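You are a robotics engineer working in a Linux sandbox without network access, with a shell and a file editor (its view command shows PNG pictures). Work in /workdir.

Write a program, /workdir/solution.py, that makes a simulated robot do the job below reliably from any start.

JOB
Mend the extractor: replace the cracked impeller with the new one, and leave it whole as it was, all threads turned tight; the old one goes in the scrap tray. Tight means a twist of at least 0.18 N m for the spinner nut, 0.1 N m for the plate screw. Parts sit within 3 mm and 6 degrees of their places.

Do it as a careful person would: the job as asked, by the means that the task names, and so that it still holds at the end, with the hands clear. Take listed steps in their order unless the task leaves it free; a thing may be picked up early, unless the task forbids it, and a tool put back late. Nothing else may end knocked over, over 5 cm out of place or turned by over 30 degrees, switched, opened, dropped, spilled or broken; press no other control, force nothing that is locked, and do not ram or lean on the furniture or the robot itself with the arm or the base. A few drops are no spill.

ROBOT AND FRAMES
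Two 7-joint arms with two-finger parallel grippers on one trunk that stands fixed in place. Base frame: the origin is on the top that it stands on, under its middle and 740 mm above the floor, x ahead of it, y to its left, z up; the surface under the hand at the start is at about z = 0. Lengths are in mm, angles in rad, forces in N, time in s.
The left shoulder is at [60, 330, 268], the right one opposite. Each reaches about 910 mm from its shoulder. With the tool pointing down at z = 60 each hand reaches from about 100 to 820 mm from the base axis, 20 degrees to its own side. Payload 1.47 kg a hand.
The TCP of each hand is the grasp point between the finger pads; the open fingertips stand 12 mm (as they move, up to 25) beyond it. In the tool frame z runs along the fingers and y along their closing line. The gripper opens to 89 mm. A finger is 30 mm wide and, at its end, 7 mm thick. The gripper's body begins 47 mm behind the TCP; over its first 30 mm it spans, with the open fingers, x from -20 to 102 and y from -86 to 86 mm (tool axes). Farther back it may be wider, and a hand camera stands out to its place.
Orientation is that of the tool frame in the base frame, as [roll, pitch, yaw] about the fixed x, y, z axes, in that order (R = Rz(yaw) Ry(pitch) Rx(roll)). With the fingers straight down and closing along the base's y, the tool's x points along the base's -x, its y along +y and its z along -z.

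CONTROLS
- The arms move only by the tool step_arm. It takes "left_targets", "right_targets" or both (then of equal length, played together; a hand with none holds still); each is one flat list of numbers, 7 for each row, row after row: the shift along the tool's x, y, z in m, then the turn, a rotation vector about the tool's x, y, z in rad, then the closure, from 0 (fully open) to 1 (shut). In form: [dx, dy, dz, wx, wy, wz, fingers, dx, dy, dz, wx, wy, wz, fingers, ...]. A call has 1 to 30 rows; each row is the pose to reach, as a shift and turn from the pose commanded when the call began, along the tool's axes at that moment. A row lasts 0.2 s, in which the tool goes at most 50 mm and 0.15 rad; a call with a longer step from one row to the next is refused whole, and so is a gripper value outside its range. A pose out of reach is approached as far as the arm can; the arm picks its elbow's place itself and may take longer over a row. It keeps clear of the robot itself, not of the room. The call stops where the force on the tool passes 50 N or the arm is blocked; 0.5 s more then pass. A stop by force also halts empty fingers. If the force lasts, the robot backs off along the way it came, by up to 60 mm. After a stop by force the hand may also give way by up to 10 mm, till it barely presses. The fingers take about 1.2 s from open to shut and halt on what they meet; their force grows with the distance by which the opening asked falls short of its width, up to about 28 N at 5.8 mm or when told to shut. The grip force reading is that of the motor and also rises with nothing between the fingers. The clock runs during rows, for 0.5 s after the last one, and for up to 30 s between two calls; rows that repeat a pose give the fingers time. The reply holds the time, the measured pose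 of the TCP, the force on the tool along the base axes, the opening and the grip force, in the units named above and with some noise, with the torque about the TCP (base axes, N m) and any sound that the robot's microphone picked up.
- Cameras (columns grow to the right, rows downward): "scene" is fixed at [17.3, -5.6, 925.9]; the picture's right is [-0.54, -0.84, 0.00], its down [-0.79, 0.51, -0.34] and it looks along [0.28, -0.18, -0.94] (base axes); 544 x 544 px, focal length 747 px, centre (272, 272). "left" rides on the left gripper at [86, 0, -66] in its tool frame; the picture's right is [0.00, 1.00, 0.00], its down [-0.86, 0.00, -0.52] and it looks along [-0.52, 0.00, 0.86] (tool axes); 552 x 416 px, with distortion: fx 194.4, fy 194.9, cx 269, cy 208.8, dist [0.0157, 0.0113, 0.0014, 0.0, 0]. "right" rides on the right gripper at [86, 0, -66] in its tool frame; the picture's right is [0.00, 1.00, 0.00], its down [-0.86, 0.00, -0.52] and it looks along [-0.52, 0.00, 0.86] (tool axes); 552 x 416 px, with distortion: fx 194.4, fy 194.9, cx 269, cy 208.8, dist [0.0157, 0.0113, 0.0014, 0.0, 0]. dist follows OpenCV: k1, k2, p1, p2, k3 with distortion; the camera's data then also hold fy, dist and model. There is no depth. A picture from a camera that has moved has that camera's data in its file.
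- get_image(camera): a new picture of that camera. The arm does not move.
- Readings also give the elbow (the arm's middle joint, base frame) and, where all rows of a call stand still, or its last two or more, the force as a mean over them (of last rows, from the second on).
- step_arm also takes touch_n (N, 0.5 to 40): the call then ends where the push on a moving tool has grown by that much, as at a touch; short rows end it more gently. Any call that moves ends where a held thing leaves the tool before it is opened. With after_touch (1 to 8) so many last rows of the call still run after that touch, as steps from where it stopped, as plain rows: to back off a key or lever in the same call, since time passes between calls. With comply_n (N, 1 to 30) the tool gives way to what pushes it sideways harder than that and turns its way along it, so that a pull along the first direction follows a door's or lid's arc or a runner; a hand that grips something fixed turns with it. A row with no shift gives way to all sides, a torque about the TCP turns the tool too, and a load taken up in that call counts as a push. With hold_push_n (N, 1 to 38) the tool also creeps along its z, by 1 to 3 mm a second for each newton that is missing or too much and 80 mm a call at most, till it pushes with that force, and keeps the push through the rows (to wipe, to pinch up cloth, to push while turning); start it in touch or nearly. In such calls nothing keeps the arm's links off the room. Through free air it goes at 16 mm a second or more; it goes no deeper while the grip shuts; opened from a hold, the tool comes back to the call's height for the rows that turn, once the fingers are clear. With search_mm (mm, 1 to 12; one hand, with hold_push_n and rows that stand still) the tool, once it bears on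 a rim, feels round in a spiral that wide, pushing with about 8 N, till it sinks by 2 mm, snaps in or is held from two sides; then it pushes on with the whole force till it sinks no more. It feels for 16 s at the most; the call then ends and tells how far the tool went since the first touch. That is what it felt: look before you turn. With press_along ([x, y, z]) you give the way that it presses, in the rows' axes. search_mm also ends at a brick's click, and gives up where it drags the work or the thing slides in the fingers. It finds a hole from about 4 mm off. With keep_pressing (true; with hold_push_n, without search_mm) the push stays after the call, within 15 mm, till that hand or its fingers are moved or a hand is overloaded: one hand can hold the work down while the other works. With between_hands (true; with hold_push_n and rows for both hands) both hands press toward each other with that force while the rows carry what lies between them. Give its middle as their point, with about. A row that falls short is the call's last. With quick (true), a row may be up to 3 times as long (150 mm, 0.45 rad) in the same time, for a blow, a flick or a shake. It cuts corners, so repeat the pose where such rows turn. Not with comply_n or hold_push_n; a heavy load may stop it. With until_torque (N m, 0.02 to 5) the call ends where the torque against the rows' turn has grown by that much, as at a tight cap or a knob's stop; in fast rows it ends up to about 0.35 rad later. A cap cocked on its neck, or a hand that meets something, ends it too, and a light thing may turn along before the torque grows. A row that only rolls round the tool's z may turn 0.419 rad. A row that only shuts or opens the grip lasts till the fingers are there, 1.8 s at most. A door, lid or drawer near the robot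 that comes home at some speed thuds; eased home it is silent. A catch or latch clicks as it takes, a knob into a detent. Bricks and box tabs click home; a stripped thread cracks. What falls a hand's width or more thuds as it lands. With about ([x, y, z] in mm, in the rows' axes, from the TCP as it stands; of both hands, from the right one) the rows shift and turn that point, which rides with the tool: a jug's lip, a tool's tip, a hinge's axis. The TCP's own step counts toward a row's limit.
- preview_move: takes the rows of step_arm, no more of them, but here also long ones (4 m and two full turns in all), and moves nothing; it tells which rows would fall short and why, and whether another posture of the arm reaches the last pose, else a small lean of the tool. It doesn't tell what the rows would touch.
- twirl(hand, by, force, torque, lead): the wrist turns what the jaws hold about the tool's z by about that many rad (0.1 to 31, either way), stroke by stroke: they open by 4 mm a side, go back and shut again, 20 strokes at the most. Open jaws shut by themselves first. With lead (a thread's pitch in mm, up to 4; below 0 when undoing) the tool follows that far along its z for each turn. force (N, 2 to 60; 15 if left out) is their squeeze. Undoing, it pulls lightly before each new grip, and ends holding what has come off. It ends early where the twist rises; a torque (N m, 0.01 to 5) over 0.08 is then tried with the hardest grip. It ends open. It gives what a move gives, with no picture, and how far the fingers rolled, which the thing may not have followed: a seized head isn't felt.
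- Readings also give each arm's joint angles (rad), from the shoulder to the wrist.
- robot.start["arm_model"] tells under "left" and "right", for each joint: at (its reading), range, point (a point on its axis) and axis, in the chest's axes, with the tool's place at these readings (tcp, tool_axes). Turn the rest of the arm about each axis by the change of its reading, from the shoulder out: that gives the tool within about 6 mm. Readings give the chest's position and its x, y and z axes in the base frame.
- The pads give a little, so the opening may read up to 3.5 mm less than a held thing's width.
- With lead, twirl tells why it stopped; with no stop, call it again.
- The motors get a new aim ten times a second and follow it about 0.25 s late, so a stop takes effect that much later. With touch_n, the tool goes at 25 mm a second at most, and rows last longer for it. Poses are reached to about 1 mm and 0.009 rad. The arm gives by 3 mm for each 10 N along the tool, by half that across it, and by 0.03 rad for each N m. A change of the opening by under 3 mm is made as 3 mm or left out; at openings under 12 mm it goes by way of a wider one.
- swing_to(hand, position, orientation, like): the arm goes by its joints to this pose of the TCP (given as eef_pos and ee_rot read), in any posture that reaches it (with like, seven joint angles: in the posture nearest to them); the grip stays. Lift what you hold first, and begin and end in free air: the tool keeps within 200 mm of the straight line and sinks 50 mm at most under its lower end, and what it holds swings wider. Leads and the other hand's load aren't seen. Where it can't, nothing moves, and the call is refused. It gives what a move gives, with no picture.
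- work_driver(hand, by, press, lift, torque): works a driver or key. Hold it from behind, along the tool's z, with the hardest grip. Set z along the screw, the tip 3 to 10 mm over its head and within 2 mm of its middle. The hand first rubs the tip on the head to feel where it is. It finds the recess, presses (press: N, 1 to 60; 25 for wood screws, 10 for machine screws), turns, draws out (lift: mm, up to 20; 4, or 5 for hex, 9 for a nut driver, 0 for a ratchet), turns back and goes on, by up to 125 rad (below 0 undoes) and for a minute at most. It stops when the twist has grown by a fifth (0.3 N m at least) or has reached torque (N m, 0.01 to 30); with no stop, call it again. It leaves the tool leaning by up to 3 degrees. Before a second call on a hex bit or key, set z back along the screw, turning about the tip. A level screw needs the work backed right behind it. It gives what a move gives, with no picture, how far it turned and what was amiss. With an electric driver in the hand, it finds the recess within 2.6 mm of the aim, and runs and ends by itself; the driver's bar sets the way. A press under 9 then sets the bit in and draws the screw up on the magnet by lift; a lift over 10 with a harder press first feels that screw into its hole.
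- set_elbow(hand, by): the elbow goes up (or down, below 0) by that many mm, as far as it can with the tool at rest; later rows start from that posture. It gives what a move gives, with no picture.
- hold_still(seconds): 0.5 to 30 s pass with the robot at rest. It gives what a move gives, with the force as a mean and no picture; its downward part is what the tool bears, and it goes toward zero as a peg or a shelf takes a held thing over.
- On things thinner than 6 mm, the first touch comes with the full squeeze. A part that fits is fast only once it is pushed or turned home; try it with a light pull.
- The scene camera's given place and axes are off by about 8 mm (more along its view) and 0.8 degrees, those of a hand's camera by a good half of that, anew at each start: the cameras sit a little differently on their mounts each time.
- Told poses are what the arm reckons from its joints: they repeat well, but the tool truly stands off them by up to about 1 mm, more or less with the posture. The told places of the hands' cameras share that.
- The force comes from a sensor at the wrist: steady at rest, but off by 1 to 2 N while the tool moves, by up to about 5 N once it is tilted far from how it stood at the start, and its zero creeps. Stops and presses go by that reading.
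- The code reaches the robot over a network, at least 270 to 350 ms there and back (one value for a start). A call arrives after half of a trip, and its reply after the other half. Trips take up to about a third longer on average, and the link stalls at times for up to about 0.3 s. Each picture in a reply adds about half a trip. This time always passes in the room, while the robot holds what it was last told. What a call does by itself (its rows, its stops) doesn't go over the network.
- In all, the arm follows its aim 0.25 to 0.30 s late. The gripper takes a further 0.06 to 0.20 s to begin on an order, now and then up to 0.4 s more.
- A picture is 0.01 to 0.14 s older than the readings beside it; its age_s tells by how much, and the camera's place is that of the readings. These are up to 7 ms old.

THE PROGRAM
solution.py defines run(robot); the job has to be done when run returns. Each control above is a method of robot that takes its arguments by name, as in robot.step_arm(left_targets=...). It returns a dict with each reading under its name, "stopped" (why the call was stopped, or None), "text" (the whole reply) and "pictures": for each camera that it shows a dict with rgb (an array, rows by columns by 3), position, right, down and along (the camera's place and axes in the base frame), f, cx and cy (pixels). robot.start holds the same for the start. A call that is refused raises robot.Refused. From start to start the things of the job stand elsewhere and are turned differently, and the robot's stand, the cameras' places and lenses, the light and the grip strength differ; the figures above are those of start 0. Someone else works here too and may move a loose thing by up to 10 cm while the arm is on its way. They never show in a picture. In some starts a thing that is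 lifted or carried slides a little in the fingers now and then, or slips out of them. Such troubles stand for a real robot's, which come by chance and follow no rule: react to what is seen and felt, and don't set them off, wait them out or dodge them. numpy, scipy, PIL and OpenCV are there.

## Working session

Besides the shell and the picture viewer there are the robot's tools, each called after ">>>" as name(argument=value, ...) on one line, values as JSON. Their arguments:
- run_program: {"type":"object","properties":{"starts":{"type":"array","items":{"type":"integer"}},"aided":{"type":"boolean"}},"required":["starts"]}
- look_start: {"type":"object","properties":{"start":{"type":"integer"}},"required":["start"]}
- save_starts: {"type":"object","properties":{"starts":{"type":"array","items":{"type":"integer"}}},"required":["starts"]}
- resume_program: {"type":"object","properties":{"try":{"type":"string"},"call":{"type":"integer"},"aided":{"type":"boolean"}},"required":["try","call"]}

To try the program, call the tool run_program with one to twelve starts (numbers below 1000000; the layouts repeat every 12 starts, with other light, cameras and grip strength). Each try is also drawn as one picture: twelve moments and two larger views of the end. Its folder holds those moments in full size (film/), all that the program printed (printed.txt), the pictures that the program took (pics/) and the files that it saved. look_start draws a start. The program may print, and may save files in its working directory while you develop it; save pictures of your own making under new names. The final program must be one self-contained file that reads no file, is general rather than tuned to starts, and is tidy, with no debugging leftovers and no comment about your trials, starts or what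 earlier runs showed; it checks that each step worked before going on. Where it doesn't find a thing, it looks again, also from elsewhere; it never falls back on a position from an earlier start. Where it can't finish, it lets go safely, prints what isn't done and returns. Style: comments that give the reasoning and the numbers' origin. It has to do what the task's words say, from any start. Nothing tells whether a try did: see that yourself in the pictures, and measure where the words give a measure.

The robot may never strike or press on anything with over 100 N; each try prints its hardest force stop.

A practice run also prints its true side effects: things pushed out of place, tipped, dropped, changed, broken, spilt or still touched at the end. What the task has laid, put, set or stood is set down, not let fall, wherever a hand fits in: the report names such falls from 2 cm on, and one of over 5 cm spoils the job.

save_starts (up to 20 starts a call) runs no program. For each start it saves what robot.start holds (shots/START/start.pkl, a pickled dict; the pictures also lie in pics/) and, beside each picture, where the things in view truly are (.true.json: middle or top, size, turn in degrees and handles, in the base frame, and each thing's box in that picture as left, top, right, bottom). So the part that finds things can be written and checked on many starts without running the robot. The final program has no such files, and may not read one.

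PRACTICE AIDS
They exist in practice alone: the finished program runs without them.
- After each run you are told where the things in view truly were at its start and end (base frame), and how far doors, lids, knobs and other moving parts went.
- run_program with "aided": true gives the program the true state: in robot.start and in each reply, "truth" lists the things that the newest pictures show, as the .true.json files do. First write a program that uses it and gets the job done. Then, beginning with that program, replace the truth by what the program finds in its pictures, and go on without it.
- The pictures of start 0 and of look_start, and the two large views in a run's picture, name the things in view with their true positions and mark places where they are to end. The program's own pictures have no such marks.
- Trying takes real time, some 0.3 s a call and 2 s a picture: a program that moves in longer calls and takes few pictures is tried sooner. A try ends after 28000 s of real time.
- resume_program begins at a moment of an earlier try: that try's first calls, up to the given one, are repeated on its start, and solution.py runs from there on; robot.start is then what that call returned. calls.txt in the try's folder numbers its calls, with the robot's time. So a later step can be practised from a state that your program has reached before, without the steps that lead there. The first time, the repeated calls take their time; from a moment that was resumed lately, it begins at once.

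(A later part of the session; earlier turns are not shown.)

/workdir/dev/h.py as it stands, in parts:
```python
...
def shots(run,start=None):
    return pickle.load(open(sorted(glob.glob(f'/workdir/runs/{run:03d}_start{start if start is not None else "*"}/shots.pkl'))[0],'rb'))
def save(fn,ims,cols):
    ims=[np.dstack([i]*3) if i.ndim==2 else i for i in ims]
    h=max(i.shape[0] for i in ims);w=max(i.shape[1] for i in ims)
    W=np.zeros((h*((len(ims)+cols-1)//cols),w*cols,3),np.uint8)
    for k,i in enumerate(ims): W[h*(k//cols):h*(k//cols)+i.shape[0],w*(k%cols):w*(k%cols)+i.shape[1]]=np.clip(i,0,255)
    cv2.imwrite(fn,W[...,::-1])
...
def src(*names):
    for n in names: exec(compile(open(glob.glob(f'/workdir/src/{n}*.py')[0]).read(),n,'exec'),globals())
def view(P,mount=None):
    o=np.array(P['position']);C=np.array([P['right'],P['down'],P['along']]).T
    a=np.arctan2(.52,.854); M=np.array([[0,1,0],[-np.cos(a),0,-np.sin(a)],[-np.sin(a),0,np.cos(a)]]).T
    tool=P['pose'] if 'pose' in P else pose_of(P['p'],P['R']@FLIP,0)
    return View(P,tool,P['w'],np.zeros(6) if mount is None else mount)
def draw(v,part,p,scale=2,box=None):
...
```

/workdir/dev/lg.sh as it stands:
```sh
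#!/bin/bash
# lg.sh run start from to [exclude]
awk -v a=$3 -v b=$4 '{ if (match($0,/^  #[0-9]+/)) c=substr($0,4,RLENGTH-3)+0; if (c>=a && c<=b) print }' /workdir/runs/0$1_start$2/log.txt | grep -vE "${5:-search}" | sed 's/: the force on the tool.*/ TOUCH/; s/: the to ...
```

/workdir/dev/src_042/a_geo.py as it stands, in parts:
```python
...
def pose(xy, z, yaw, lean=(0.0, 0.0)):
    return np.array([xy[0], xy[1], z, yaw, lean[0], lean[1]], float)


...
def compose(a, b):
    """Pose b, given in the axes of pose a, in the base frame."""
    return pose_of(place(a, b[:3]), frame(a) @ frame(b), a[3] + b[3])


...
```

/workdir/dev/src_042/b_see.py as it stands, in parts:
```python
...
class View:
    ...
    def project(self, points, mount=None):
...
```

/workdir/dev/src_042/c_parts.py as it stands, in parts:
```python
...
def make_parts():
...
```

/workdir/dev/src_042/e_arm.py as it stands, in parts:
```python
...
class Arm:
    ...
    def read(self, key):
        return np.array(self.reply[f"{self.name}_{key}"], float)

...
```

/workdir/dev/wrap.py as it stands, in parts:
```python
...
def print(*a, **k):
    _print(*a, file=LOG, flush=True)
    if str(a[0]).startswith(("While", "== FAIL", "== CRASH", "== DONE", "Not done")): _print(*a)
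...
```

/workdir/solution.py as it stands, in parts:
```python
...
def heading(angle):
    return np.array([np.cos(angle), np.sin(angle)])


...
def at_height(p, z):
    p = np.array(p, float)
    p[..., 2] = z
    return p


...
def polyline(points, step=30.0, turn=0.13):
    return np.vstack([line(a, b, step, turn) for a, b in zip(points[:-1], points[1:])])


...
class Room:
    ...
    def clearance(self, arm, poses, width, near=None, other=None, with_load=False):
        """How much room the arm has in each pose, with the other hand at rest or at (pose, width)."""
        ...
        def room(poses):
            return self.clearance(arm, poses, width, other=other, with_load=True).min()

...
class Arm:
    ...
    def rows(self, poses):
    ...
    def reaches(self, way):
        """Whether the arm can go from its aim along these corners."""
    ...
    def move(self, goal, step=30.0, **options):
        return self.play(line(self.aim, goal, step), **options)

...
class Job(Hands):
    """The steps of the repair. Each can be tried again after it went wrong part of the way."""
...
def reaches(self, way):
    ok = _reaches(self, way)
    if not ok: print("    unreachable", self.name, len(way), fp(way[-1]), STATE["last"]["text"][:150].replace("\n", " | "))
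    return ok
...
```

```bash
cd /workdir; cat dev/h.py; cat dev/e50.py
```

```text
import sys,glob,pickle,json,time
import numpy as np, cv2
np.set_printoptions(precision=2, suppress=True, linewidth=220)
def shots(run,start=None):
    return pickle.load(open(sorted(glob.glob(f'/workdir/runs/{run:03d}_start{start if start is not None else "*"}/shots.pkl'))[0],'rb'))
def save(fn,ims,cols):
    ims=[np.dstack([i]*3) if i.ndim==2 else i for i in ims]
    h=max(i.shape[0] for i in ims);w=max(i.shape[1] for i in ims)
    W=np.zeros((h*((len(ims)+cols-1)//cols),w*cols,3),np.uint8)
    for k,i in enumerate(ims): W[h*(k//cols):h*(k//cols)+i.shape[0],w*(k%cols):w*(k%cols)+i.shape[1]]=np.clip(i,0,255)
    cv2.imwrite(fn,W[...,::-1])
def truth(S,name):
    for P in S:
        for t in P.get('truth') or []:
            if t['name']==name and 'centre' in t: return np.r_[t['centre'],t['yaw']]
def src(*names):
    for n in names: exec(compile(open(glob.glob(f'/workdir/src/{n}*.py')[0]).read(),n,'exec'),globals())
def view(P,mount=None):
    o=np.array(P['position']);C=np.array([P['right'],P['down'],P['along']]).T
    a=np.arctan2(.52,.854); M=np.array([[0,1,0],[-np.cos(a),0,-np.sin(a)],[-np.sin(a),0,np.cos(a)]]).T
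    tool=P['pose'] if 'pose' in P else pose_of(P['p'],P['R']@FLIP,0)
    return View(P,tool,P['w'],np.zeros(6) if mount is None else mount)
def draw(v,part,p,scale=2,box=None):
    im=cv2.resize(v.rgb.astype(np.uint8),None,fx=scale,fy=scale,interpolation=cv2.INTER_CUBIC)
    im[cv2.resize(v.clear,None,fx=scale,fy=scale)==0,2]=255
    eye=(v.camera()[0]-p[:3])@frame(p); allp=[]
    for e in part.edges:
        pts=e.points
        if e.foot is not None: pts=np.where((np.sum((eye-pts)*e.normals,1)>0)[:,None],e.foot,pts)
        uv=(v.project(place(p,pts))+.5)*scale-.5; allp.append(uv)
        for q in uv: cv2.circle(im,(int(q[0]*8),int(q[1]*8)),10,(255,0,255),-1,cv2.LINE_AA,3)
    if box:
        c=np.vstack(allp).mean(0); im=cv2.getRectSubPix(im,(box,box),(float(c[0]),float(c[1])))
    return im
def fake(tool,w=89,rgb=None):
    a=np.arctan2(.52,.854); M=np.array([[0,1,0],[-np.cos(a),0,-np.sin(a)],[-np.sin(a),0,np.cos(a)]]).T
    R=frame(tool)@FLIP; C=R@M
    P=dict(rgb=np.zeros((416,552,3),np.uint8) if rgb is None else rgb,position=tool[:3]+R@[86.4,0,-66.6],right=C[:,0],down=C[:,1],along=C[:,2],f=194.4,fy=194.9,cx=269,cy=208.8,dist=[0.0157,0.0113,0.0014,0,0])
    return View(P,tool,w,np.zeros(6))
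def unproject(v,uv):
    K=np.array([[v.focal[0],0,v.centre[0]],[0,v.focal[1],v.centre[1]],[0,0,1]]); o,C=v.camera()
    xy=cv2.undistortPoints(np.array(uv,float).reshape(-1,1,2),K,v.dist).reshape(-1,2); d=np.c_[xy,np.ones(len(xy))]@C.T
    return o,d
def onplane(v,uv,p,axis,val):
    o,d=unproject(v,uv); F=frame(p); o=(o-p[:3])@F; d=d@F
    return o+d*((val-o[axis])/d[:,axis])[:,None]
def flat(v,p,z,half,cell):
    G=grid((0,0),half,cell,z); return v.sample(v.rgb,v.project(place(p,G)))[::-1]
class Stub:
    class Refused(Exception): pass
    def __init__(s): s.start=pickle.load(open(sorted(glob.glob('/workdir/shots/*/start.pkl'))[0],'rb'))
def offjob(run,start,k='end'):
    job=Job(Stub()); S=pickle.loads(pickle.load(open(f'/workdir/runs/{run:03d}_start{start}/snaps.pkl','rb'))[k][1])
    for p in job.room.parts: p.pose=S['parts'].get(p.name)
    for a in job.arms:
        d=S['arms'][a.name]; a.mount[:]=d['mount']; a.aim=a.rest.copy(); a.opening=89
    job.room.easel,job.room.table,w=S['room']
    job.room.walls=w if len(w)==3 else (*w,max(MAP[job.room.table][:,0].max(),595 if start%12==4 else 0))
    if run<=35:
        e,w=job.room.easel,job.room.walls; job.room.easel=None; job.room.walls=(-1e9,1e9,1e9); x,y,_=MAP[job.room.table].T
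        job.room.table|=(job.room.distance(MAP)<20)&np.all((MAP>=[x.min(),y.min(),0])&(MAP<=[x.max(),y.max(),0]),-1); job.room.easel,job.room.walls=e,w
    vars(job).update(S['job']); return job
exec(open('/workdir/dev/h.py').read()); src('a','b','c','d','e','f')
import types
parts={p.name:p for p in make_parts()}
TN={"grille":"fan grille","plate":"inlet plate","nut":"spinner nut","old impeller":"cracked impeller","new impeller":"new impeller","driver":"cross screwdriver"}
want=sys.argv[1]; E=[]
for f in sorted(glob.glob('/workdir/runs/039_start*/shots.pkl')+glob.glob('/workdir/runs/041_start*/shots.pkl')):
    S=pickle.load(open(f,'rb'))
    for k,P in enumerate(S):
        if P['who'][-1]=='check_load' and P['load']==want:
            part=parts[want]; v=view(P,P['mount']); held=P['held']
            t=[t for t in P['truth'] if t['name']==TN[want] and 'centre' in t]
            if not t: continue
            t=t[0]; arm=types.SimpleNamespace(load=part,look=lambda:v,held=held.copy(),width=P['w']); me=types.SimpleNamespace(driver=parts['driver'])
            t0=time.process_time()
            try: Hands.check_load(me,arm)
            except Trouble: print(f[14:25],k,'FAIL',t['foot_top_z'],compose(v.tool,held)[2]); continue
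            p=compose(v.tool,arm.held); d=arm.held-held; mid=place(p,(0,0,part.height/2))
            e=mid-t['centre']
            if want=='driver': e=np.r_[0,0,p[2]-t['foot_top_z'][0]]
            E.append(np.r_[e,np.degrees(d[4:]),time.process_time()-t0])
            if np.abs(e).max()>3 or np.abs(d[:3]).max()>5 and want!='driver' or abs(d[2])>4 or np.degrees(np.abs(d[4:]).max())>2.5: print(f[14:25],k,'tilt',t['tilt'],'d',np.round(d[:3],1),np.round(np.degrees(d[4:]),1),'e',np.round(e,1))
print(want,len(E),np.mean(E,0),np.std(E,0))
```

```bash
cd /workdir; cat > dev/v1.py <<'EOF'
exec(open('/workdir/dev/h.py').read()); src('a','b','c','d','e','f')
parts={p.name:p for p in make_parts()}
ims=[]
for s,k in ((106,33),(104,33),(97,None),(99,16)):
    S=shots(42,s)
    if k is None: k=[i for i,P in enumerate(S) if P['load']=='old impeller' and P['who'][-1]=='check_load'][0]
    P=S[k]; v=view(P,P['mount'])
    if s==99:
        t=[t for t in P['truth'] if t['name']=='screwdriver stand'][0]
        ims.append(draw(v,parts['stand'],pose(t['centre'],0,np.radians(t['yaw'])),1))
    else: ims.append(draw(v,parts['old impeller'],compose(v.tool,P['held']),1))
save('v1.png',ims,2)
EOF
python3 dev/v1.py
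```

```text
(no output)
```

View /workdir/v1.png

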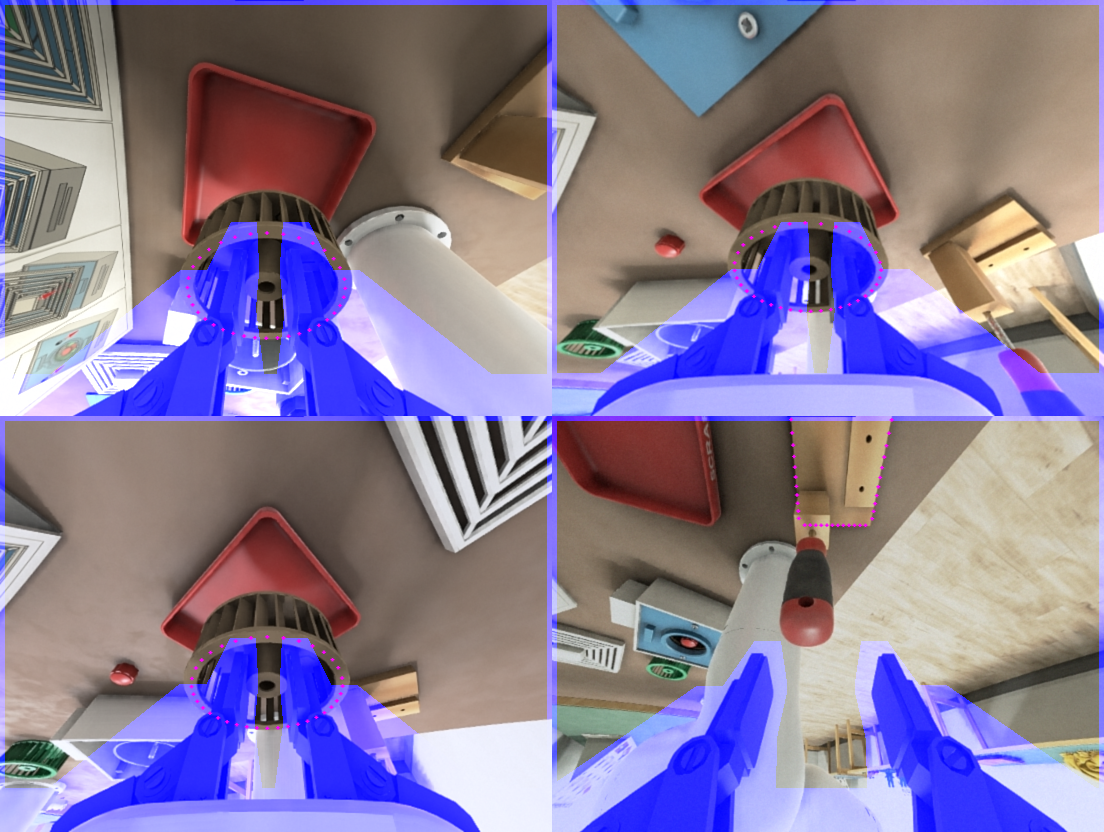

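```bash
cd /workdir; cat > dev/e60.py <<'EOF'
exec(open('/workdir/dev/h.py').read()); src('a','b','c','d','e','f')
import re,collections
for f in sorted(glob.glob('/workdir/runs/042_start*/log.txt')+glob.glob('/workdir/runs/039_start*/log.txt'),key=lambda f:int(f.split('start')[1].split('/')[0])%12):
    best=collections.OrderedDict()
    for l in open(f):
        m=re.match(r'\s+fit\[(\d+)\] %s x(\d+) .* share ([\d.]+) moved.* err \[\s*(\S+)\s+(\S+)\s*\]'%sys.argv[1],l)
        if m:
            k=int(m[1]); r=(float(m[3]),int(m[2]),np.hypot(float(m[4]),float(m[5])))
            if k not in best or r[0]>best[k][0]: best[k]=r
    s=int(f.split('start')[1].split('/')[0])
    print(s%12,s,' '.join('%s%.2f/%.0f'%('S' if r[1]>5 else '' if r[1]==1 else 'x%d:'%r[1],r[0],r[2]) for r in list(best.values())[:9]))
EOF
python3 dev/e60.py stand
```

```text
0 96 S0.45/5 0.85/0 1.00/1
0 72 S0.45/5 0.85/1 1.00/1
1 97 S0.59/2 0.85/2 1.00/1 0.85/2 1.00/2
1 73 S0.55/2 0.85/4 1.00/3 0.85/3 1.00/3 0.85/3 1.00/2 0.85/3 0.98/3
2 98 S0.42/1 0.81/1 1.00/0 0.81/0 1.00/1
2 74 S0.37/2 0.85/2 1.00/2 0.85/2 1.00/1
3 99 S0.44/8 0.53/17 0.53/21 0.53/17 0.59/20 0.58/16
3 75 S0.44/7 0.85/1 0.97/1 0.88/1 0.97/1
4 100 0.60/3 0.87/1 0.71/2 0.79/2 0.87/1
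4 76 0.69/2 0.89/2 0.77/2 0.74/3
5 101 S0.43/3 0.75/3 0.90/2
5 77 S0.44/3 0.77/2 0.38/47 x2:0.77/2 0.93/3 0.83/2 0.87/3
6 102 S0.51/2 0.81/3 1.00/3 0.79/3 0.94/2
6 78 S0.44/1 0.75/3 0.87/2 0.77/5 0.85/4 0.79/3 0.93/2 0.83/3 0.94/2
7 103 S0.58/2 0.77/2 0.87/2 0.73/2 0.87/2 0.81/2 0.89/2 0.79/2 0.87/1
7 79 S0.52/2 0.79/2 0.89/2 0.81/2 0.89/2
8 104 0.81/1 0.90/0 0.85/1 0.92/1
8 80 0.85/1 0.95/1 0.81/1 0.97/1
9 105 S0.61/2 0.77/2 0.90/1 0.79/2 0.87/1
9 81 S0.65/2 0.77/1 0.90/1 0.79/1 0.90/1 0.77/2 0.90/2 0.77/2 0.94/1
10 106 S0.43/5 0.85/1 1.00/1
10 82 S0.41/4 0.82/2 0.97/2
11 107 S0.50/4 0.85/1 1.00/0 0.85/0 1.00/1
11 83 S0.61/3 0.75/1 0.92/1 0.85/1 1.00/0 0.81/1 0.95/0 0.85/1 1.00/1
```

```bash
cd /workdir; dev/lg.sh 42 103 426 475 "search|align|fit.*driver" | head -60 | cut -c1-150
```

```text
#426 t869 l release n5 (168.2 122.5 137.1 y5.5 l-0.1,0.1) F[ 0.5 -0.1 -0.3] Mz0.00 w44.3 
== STEP 8 putting on the plate at call 426 cpu 30
#428 t872 l travel n9 (168.0 123.4 139.9 y-49.6 l0.0,0.1) F[ 0.3 -0.1 -0.2] Mz-0.01 w88.9 
fit[40] housing x1 (167.7 124.3 0.0 y264.2 l0.0,0.0) share 0.97 moved 0.5 err [-0.38 1.52] dyaw 0.2 true z [0.0, 62.0] tilt 0
fit[40] housing x1 (167.7 124.3 0.0 y264.2 l0.0,0.0) share 0.97 moved 0.5 err [-0.38 1.52] dyaw 0.2 true z [0.0, 62.0] tilt 0
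#431 t877 l travel n14 (478.0 422.1 86.2 y41.5 l-0.3,-0.1) F[ 0.5 -0.3 0. ] Mz0.00 w88.9 
screws [([419.0, 425.0, 9.0], [0.0, 18.0], 0), ([540.0, 416.0, 9.0], [0.0, 18.0], 0)]
fit[41] plate x1 (479.6 420.9 0.0 y-3.9 l0.0,0.0) share 0.75 moved 0.3 err [-0.43 -0.08] dyaw 0.1 true z [0.0, 15.0] tilt 0
fit[41] plate x1 (479.6 420.9 0.0 y-3.9 l0.0,0.0) share 0.75 moved 0.3 err [-0.43 -0.07] dyaw 0.1 true z [0.0, 15.0] tilt 0
#436 t885 l fetch n14 t5 (479.8 421.2 20.4 y40.9 l0.0,0.3) F[0.4 0. 0. ] Mz0.00 w88.9 
#437 t887 l grip n1 (479.8 421.1 20.7 y41.3 l0.0,0.3) F[ 0.4 -0.2 0.1] Mz-0.01 w82.1 
#438 t890 l lift n10 t7 (479.6 421.2 44.6 y41.3 l0.0,0.3) F[ 0.4 -0.1 -1.6] Mz-0.01 w82.1 
#439 t892 l lift n5 (480.1 420.9 98.5 y41.2 l0.2,-0.1) F[ 0.3 -0.1 -1.4] Mz-0.01 w82.1 
#441 t898 l travel n24 (167.8 124.2 97.1 y-50.7 l0.0,-0.4) F[ 0.5 -0.1 -1.2] Mz-0.01 w82.1 
screws [([173.0, 185.0, 76.0], [67.0, 85.0], 0), ([161.0, 63.0, 75.0], [66.0, 84.0], 0)]
fit[42] plate x1 (167.4 126.0 74.8 y-95.7 l0.0,-0.4) share 0.93 moved 2.5 err [-0.55 0.96] dyaw 0.3 true z [76.0, 92.0] tilt 0
fit[42] plate x1 (167.4 126.1 75.0 y-95.7 l-0.2,-0.3) share 0.93 moved 2.4 err [-0.68 1.03] dyaw 0.3 true z [76.0, 92.0] tilt 0
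fit[42] plate x1 (167.4 126.0 74.8 y-95.7 l0.0,-0.4) share 0.93 moved 4.9 err [-0.56 0.97] dyaw 0.3 true z [76.0, 92.0] tilt 0
fit[42] plate x1 (167.3 126.1 75.0 y-95.7 l-0.2,-0.3) share 0.93 moved 4.7 err [-0.69 1.04] dyaw 0.3 true z [76.0, 92.0] tilt 0
fit[42] plate x1 (167.4 126.0 74.8 y-95.7 l0.0,-0.4) share 0.93 moved 7.8 err [-0.55 0.96] dyaw 0.3 true z [76.0, 92.0] tilt 0
fit[42] plate x1 (167.4 126.1 75.0 y-95.7 l-0.2,-0.3) share 0.93 moved 7.8 err [-0.67 1.03] dyaw 0.3 true z [76.0, 92.0] tilt 0
#444 t902 l lower n5 t3 (168.4 122.3 81.5 y-50.7 l0.0,-0.6) F[ 0.1 0.4 -3.2] Mz-0.02 w82.1 row 4 TOUCH
#445 t906 l wiggle n18 h3 (168.4 121.8 72.7 y-50.5 l0.2,-0.1) F[ 1. -0.2 0.9] Mz-0.03 w82.1 
#446 t907 l lower n1 t3 (168.3 122.0 72.6 y-50.6 l0.4,-0.0) F[ 0.5 -0.4 -1.1] Mz-0.01 w82.1 row 1 TOUCH
#447 t908 l grip n1 (168.3 121.9 72.4 y-50.5 l0.0,-0.4) F[ 0.3 -0.2 -0.3] Mz-0.01 w88.9 
#448 t910 l release n5 (168.0 122.2 138.6 y-50.5 l0.0,-0.1) F[ 0.3 -0.1 -0.3] Mz0.00 w88.9 
== STEP 9 tightening the plate screws at call 448 cpu 31
#450 t914 l travel n14 (55.2 -102.0 250.5 y-141.1 l-0.0,-0.1) F[ 0.3 0. -0.3] Mz-0.01 w54.7 
screws [([162.0, 62.0, 57.0], [48.0, 66.0], 0)]
fit[43] stand x1 (54.4 -144.4 0.0 y-51.5 l0.0,0.0) share 0.73 moved 0.4 err [-0.6 1.64] dyaw -0.5 true z [0.0, 85.0] tilt 0
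fit[43] stand x1 (54.4 -144.4 0.0 y-51.5 l0.0,0.0) share 0.73 moved 0.4 err [-0.61 1.65] dyaw -0.5 true z [0.0, 85.0] tilt 0
#454 t921 l fetch n14 t5 (55.3 -101.9 183.9 y-141.6 l-0.0,-0.1) F[ 0.3 -0.1 0. ] Mz0.00 w54.7 
#455 t923 l grip n1 (55.4 -102.1 184.2 y-141.6 l0.0,-0.0) F[ 0.2 -0.2 0.3] Mz0.00 w29.5 
#456 t926 l lift n10 t7 (55.0 -101.7 208.5 y-141.5 l-0.0,0.0) F[ 0.3 0.1 -1.1] Mz-0.01 w29.5 
#457 t928 l lift n6 (55.0 -101.4 271.6 y-141.5 l-0.1,-0.0) F[ 0.3 0.1 -1.2] Mz-0.01 w29.5 
screws [([177.0, 178.0, 59.0], [49.0, 69.0], 68)]
#461 t938 l travel n37 (161.0 62.8 250.5 y65.6 l0.0,0.2) F[ 0.3 -0.2 -1.2] Mz-0.01 w29.5 
screws [([177.0, 178.0, 59.0], [49.0, 69.0], 68), ([162.0, 62.0, 57.0], [48.0, 66.0], 0)]
fit[45] housing x1 (167.7 123.0 0.0 y264.2 l0.0,0.0) share 1.00 moved 1.3 err [-0.41 0.24] dyaw 0.2 true z [0.0, 62.0] tilt 0
fit[45] housing x1 (167.7 123.0 0.0 y264.2 l0.0,0.0) share 1.00 moved 1.3 err [-0.41 0.24] dyaw 0.2 true z [0.0, 62.0] tilt 0
screws [([177.0, 178.0, 59.0], [49.0, 69.0], 68), ([162.0, 62.0, 57.0], [48.0, 66.0], 0)]
#464 t940 l gauge_driver n1 (142.7 61.8 243.3 y65.6 l-0.0,0.1) F[ 0.4 0. -1. ] Mz0.00 w29.5 
#465 t942 l lower n6 t3 (143.2 61.8 228.6 y65.6 l-0.0,0.1) F[0.3 0.2 0.2] Mz0.00 w29.5 row 6 TOUCH
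#466 t944 l gauge_driver n4 h5 (142.8 61.5 228.5 y65.6 l-0.2,0.1) F[0.7 0.5 4. ] Mz-0.01 w29.5 
screws [([177.0, 178.0, 59.0], [49.0, 69.0], 68), ([162.0, 62.0, 57.0], [48.0, 66.0], 0)]
#468 t946 l gauge_driver n3 (142.6 61.9 241.5 y65.6 l0.0,0.2) F[ 0.2 0.1 -1.4] Mz0.00 w29.5 
fit[47] screw x1 (161.8 62.2 62.2 y0.0 l0.0,0.0) share 1.00 moved 0.3 err [-0.2 0.21] dyaw 0.0 true z [48.0, 66.0] tilt 0
#471 t951 l lower n3 t3 (160.5 59.4 235.2 y65.6 l-0.5,-0.2) F[0.4 0.1 0. ] Mz-0.01 w29.5 row 3 TOUCH
#472 t952 l enter_recess n2 h7 (160.5 59.0 235.4 y65.6 l-0.4,-0.5) F[-0.1 1.4 7.8] Mz0.01 w29.5 
#473 t954 l bites n7 h9,u0.14 (161.2 64.0 234.9 y-71.7 l0.1,0.6) F[ 0.2 -0.1 8.7] Mz0.01 w29.5 
#474 t957 l bites n7 h9,u0.14 (164.3 60.0 234.5 y-204.5 l0.3,-0.5) F[0.1 1.8 9.3] Mz-0.01 w29.5 
#475 t959 l leave_recess n5 (164.9 60.7 238.6 y-204.4 l0.3,-0.2) F[ 0.3 -0.1 -1.5] Mz-0.01 w29.5 
```

```bash
cd /workdir; cat > dev/v1.py <<'EOF'
exec(open('/workdir/dev/h.py').read()); src('a','b','c','d','e','f')
ims=[]
S=shots(42,103)
ks=[i for i,P in enumerate(S) if P['step']==9 and P['who'][-1]=='gauge_driver']
print(ks)
for k in [42,45,ks[1],ks[1]-2,ks[3],ks[5]]:
    P=S[k]; v=view(P,P['mount'])
    c=v.project(np.array([[174,183,60 if k!=42 else 80.]]))[0]
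    ims.append(cv2.resize(cv2.getRectSubPix(P['rgb'],(100,100),(float(c[0]),float(c[1]))),None,fx=4,fy=4,interpolation=cv2.INTER_CUBIC))
    print(k,[t for t in P['truth'] if t['name']=='plate screw' and t['centre'][1]>150])
save('v1.png',ims,3)
EOF
python3 dev/v1.py | cut -c1-330
```

```text
[47, 50, 53, 58, 61, 66, 69, 72, 77, 80, 85, 88, 93, 96]
42 [{'name': 'plate screw', 'centre': [173.0, 185.0, 76.0], 'size': [11.0, 11.0, 18.0], 'yaw': 172.0, 'tilt': 0, 'foot_top_z': [67.0, 85.0]}]
45 [{'name': 'plate screw', 'centre': [177.0, 178.0, 59.0], 'size': [11.0, 11.0, 18.0], 'yaw': -142.0, 'tilt': 68, 'foot_top_z': [49.0, 69.0]}]
50 [{'name': 'plate screw', 'centre': [177.0, 178.0, 59.0], 'size': [11.0, 11.0, 18.0], 'yaw': -142.0, 'tilt': 68, 'foot_top_z': [49.0, 69.0]}]
48 [{'name': 'plate screw', 'centre': [177.0, 178.0, 59.0], 'size': [11.0, 11.0, 18.0], 'yaw': -142.0, 'tilt': 68, 'foot_top_z': [49.0, 69.0]}]
58 [{'name': 'plate screw', 'centre': [177.0, 178.0, 59.0], 'size': [11.0, 11.0, 18.0], 'yaw': -142.0, 'tilt': 68, 'foot_top_z': [49.0, 69.0]}]
66 [{'name': 'plate screw', 'centre': [177.0, 178.0, 59.0], 'size': [11.0, 11.0, 18.0], 'yaw': -142.0, 'tilt': 68, 'foot_top_z': [49.0, 69.0]}]
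```

View /workdir/v1.png

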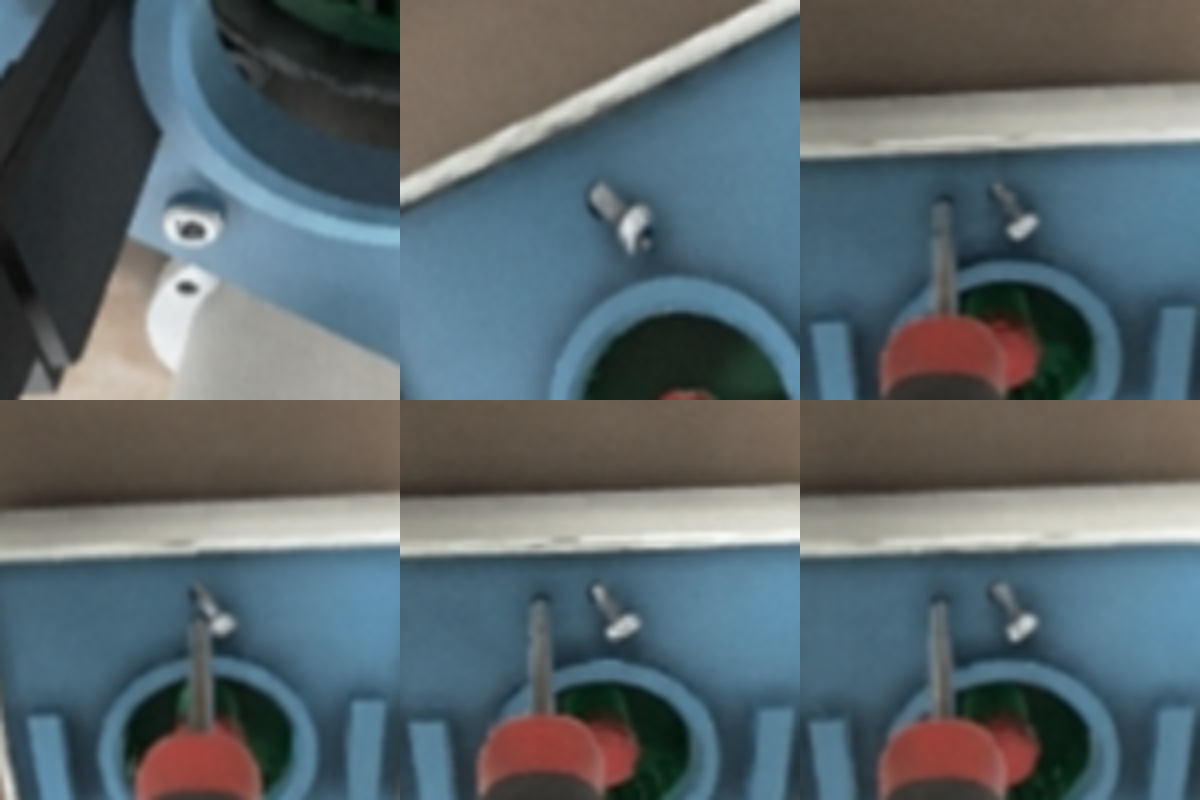

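```bash
cd /workdir; python3 - <<'EOF'
import re,glob
for f in sorted(glob.glob('/workdir/runs/042_start*/log.txt')+glob.glob('/workdir/runs/039_start*/log.txt')):
    L=open(f).read()
    if '== STEP 8' not in L: continue
    seg=L.split('== STEP 8')[1].split('== STEP 9')
    ls=[l for l in seg[0].split('\n') if l.startswith('  #')]
    i=max(k for k,l in enumerate(ls) if ' travel ' in l)
    out=[]
    for l in ls[i+1:]:
        m=re.match(r'\s+#\d+ t\d+ \w (\w+) n\d+ \S* \((\S+) (\S+) (\S+) y(\S+) l(\S+)\) F\[(.*?)\]',l)
        if m and m[1] in('lower','wiggle'): out.append('%s z%.1f (%s,%s) F%s'%(m[1][0],float(m[4])-20.5,m[2],m[3],','.join(m[7].split())))
    t=re.findall(r'\], (\d+)\)',' '.join([l for l in seg[1].split('\n') if 'screws [' in l][:4])) if len(seg)>1 else ''
    print(f.split('/')[3],' | '.join(out),'tilts',sorted(set(t)))
EOF
```

```text
039_start72  tilts []
039_start74 l z60.4 (176.4,-98.1) F-0.9,-1.,-2.9 | w z51.9 (177.1,-97.6) F-0.6,-1.,1.5 | l z52.2 (176.2,-97.1) F-0.4,-1.1,-0.3 tilts ['0']
039_start75 l z64.6 (184.3,-137.0) F-0.1,0.8,-0.8 | w z54.3 (184.9,-137.4) F-0.4,-1.8,1.8 | l z54.1 (184.6,-137.1) F-0.4,0.6,-0.1 | w z53.3 (185.1,-136.9) F0.5,0.6,2.1 | l z52.8 (184.7,-137.1) F0.1,0.1,-0.6 tilts ['0']
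039_start76 l z51.9 (254.8,-59.7) F-0.3,0.3,0.2 tilts ['0']
039_start78 l z57.8 (166.8,-41.6) F-1.6,0.5,-7.8 | w z52.0 (167.8,-41.3) F-0.1,0.7,2.2 | l z51.9 (167.3,-41.2) F-1.1,1.7,-0.1 tilts ['0', '40']
039_start79 l z58.5 (165.4,124.4) F-0.8,1.5,-6.9 | w z52.5 (165.9,123.9) F0.1,-0.7,-1.1 | l z52.5 (165.9,123.8) F-0.5,0.8,0.3 tilts ['0']
039_start80 l z52.8 (203.3,-130.8) F-0.5,0.3,-0.8 tilts ['0']
042_start100 l z52.6 (256.4,-63.7) F-0.1,-0.6,-0.3 tilts ['0']
042_start102 l z52.6 (175.9,-46.1) F-0.4,0.,-0.3 tilts ['0']
042_start103 l z61.0 (168.4,122.3) F0.1,0.4,-3.2 | w z52.2 (168.4,121.8) F1.,-0.2,0.9 | l z52.1 (168.3,122.0) F0.5,-0.4,-1.1 tilts ['0', '68']
042_start104 l z53.0 (192.1,-135.6) F-0.3,-0.5,-1.4 tilts ['0']
042_start105 l z52.6 (176.2,112.8) F-0.1,-0.8,0.1 tilts ['0']
042_start107 l z52.5 (211.3,-189.1) F0.3,-0.1,-1. tilts ['0']
042_start97 l z58.2 (165.7,-153.3) F-1.2,1.2,-6.9 | w z53.1 (166.1,-154.6) F-1.3,-0.3,0.2 | l z52.0 (166.1,-154.5) F-0.9,0.6,-0.2 tilts ['0']
042_start98 l z60.9 (176.2,-99.8) F0.5,-0.3,-1.5 | w z51.8 (176.7,-99.8) F-0.7,1.1,-0.1 | l z51.8 (176.7,-99.8) F-0.1,-0.1,1. tilts ['0']
```

```bash
cd /workdir; cat > dev/x_rest.py <<'EOF'

def run(robot):
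    job = Job(robot); L, R = job.arms
    for a in job.arms: a.move(at_height(a.aim, 390))
    print(np.degrees(robot.start["arm_model"]["right"]["range"]).round())
    L.move(pose((300, 330), 390, -0.45)); L.move(pose((214, -47), 330, np.radians(-62), np.radians((2.9, -6.2))))
    def lean(p, y, l): return pose(p, p[2], np.radians(y), l * heading(np.radians(y)))
    for az, r, z, dy in ((0, 240, 390, 0.45), (0, 240, 450, 0.45), (0, 240, 510, 0.45), (0, 300, 480, 0.45), (-0.45, 240, 390, 0.45), (-0.45, 240, 470, 0.45), (-0.9, 240, 390, 0.45), (-0.9, 240, 470, 0.45), (0.45, 240, 500, 0)):
        R.rest = pose(R.shoulder[:2] + r * heading(az), z, az + dy)
        if not R.reaches([R.rest]): print("rest unreachable", az, r, z); continue
        R.move(R.rest); out = []
        for p in ((232, -286, 117), (232, -286, 43), (270, -340, 117), (230, -380, 117)):
            row = ""
            for y in (-202, -160, -115, -70, -25, 20):
                goal = lean(np.array(p, float), y, 0.12)
                poses = polyline([L.aim, at_height(L.aim, 117), at_height(goal, 117), goal], 40, 0.5)
                t = robot.preview_move(**L.rows(poses))["text"]
                row += ("ok" if "would fall short" not in t else "A" if "other arm" in t else "B" if "body" in t else "R") + "%.0f " % job.room.clearance(L, poses, 23).min()
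            out.append(row)
        print(az, r, z, np.degrees(R.read("joint angles")).round(), R.read("elbow"), " | ".join(out))
EOF
cat src/*.py dev/x_rest.py > solution.py
```

```text
(no output)
```

>>> run_program(starts=[101], aided=true)

```text
start 101: the program ran to its end; ended at 95 s after 238 calls; force stops 0; side effects: none; picture: runs/043_start101/film.png
truly, at the start (base frame, mm): fan housing middle [230.0, -57.0, 31.0], turned -110.0 degrees; new impeller middle [121.0, 131.0, 17.0], turned 90.0 degrees; inlet plate middle [214.0, -51.0, 59.0], turned -110.0 degrees; fan grille middle [214.0, -51.0, 73.0], turned -110.0 degrees; cracked impeller middle [214.0, -51.0, 29.0], turned -110.0 degrees; scrap tray top [241.0, -305.0, 4.0], turned -89.0 degrees; fan leaflet middle [483.0, -150.0, 133.0], turned -94.0 degrees; scrap tray middle [241.0, -305.0, 15.0], turned -89.0 degrees
truly, at the end (base frame, mm): fan housing middle [230.0, -57.0, 31.0], turned -110.0 degrees; new impeller middle [121.0, 131.0, 17.0], turned 90.0 degrees; inlet plate middle [214.0, -51.0, 59.0], turned -110.0 degrees; fan grille middle [214.0, -51.0, 73.0], turned -110.0 degrees; cracked impeller middle [214.0, -51.0, 29.0], turned -110.0 degrees; scrap tray top [241.0, -305.0, 4.0], turned -89.0 degrees; fan leaflet middle [483.0, -150.0, 133.0], turned -94.0 degrees; scrap tray middle [241.0, -305.0, 15.0], turned -89.0 degrees; cross screwdriver middle [196.0, -435.0, 114.0], turned -89.0 degrees
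[[-175.  175.]
 [-116.  118.]
 [-175.  175.]
 [  -3.  181.]
 [-175.  175.]
 [ -95.  178.]
 [-175.  175.]]
0 240 390 [ -8. -44.   5. 126.   3.  98. -31.] [-104.  -300.9  515. ] ok20 A-3 ok8 A-5 A-18 A-17  | ok19 A-3 ok8 A-5 A-18 A-17  | A-9 A-7 A-23 A-41 A-46 A-28  | A-11 R-25 A-46 A-52 A-41 A-19 
0 240 450 [ -8. -39.   4. 113.   3. 106. -30.] [ -84.2 -304.9  527. ] ok25 A-3 ok44 ok37 ok38 ok39  | ok19 A-3 ok25 ok37 ok38 ok39  | ok25 ok5 R-17 R-25 R-15 ok7  | A-11 R-25 R-46 R-52 R-41 R-18 
0 240 510 [ -8. -33.   4.  98.   2. 115. -30.] [ -53.9 -309.9  542. ] ok25 A-3 ok44 ok37 ok48 ok70  | ok19 A-3 ok25 ok37 ok48 ok64  | ok25 ok5 R-17 R-25 R-15 ok7  | A-11 R-25 R-46 R-52 R-41 R-18 
0 300 480 [ -8. -26.   5.  99.   2. 107. -29.] [ -19.9 -314.   554. ] ok25 A-3 ok44 ok37 ok48 ok70  | ok19 A-3 ok25 ok37 ok48 ok64  | ok25 ok5 R-17 R-25 R-15 ok7  | A-11 R-25 R-46 R-52 R-41 R-18 
-0.45 240 390 [-19. -44.  -4. 127.  -3.  97. -22.] [ -98.9 -277.8  514.1] ok7 A-3 ok22 ok28 ok36 ok43  | ok-9 A-18 ok-8 ok12 ok29 ok34  | ok14 A-0 A-17 A-25 A-15 ok7  | A-11 R-25 R-46 A-52 A-41 A-18 
-0.45 240 470 [-19. -37.  -4. 109.  -2. 109. -22.] [ -70.9 -288.9  532.1] ok7 A-3 ok22 ok35 ok42 ok43  | ok-9 A-18 ok-8 ok12 ok29 ok34  | ok25 ok5 R-17 R-25 R-15 ok7  | A-11 R-25 R-46 R-52 R-41 R-18 
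-0.9 240 390 [-29. -45. -12. 126.  -9.  99. -13.] [ -95.9 -254.9  509.9] ok-16 A-16 ok-5 ok8 ok18 ok19  | ok-29 A-30 ok-27 ok-9 ok10 ok19  | ok7 ok5 R-17 R-25 R-15 ok7  | A-14 R-25 R-46 R-52 R-41 R-18 
-0.9 240 470 [-28. -39. -11. 108.  -8. 110. -14.] [ -69.9 -272.   528.9] ok-16 A-16 ok-5 ok8 ok18 ok19  | ok-29 A-30 ok-27 ok-9 ok10 ok19  | ok7 ok5 R-17 R-25 R-15 ok7  | A-14 R-25 R-46 R-52 R-41 R-18 
0.45 240 500 [-11. -37.  17. 100.  11. 116. -18.] [ -70. -289.  533.] ok24 A-3 ok24 ok24 ok24 ok24  | ok24 A-3 ok24 ok24 ok24 ok24  | ok24 ok5 R-17 R-25 R-15 ok7  | A-11 R-25 R-46 R-52 R-41 R-18
```

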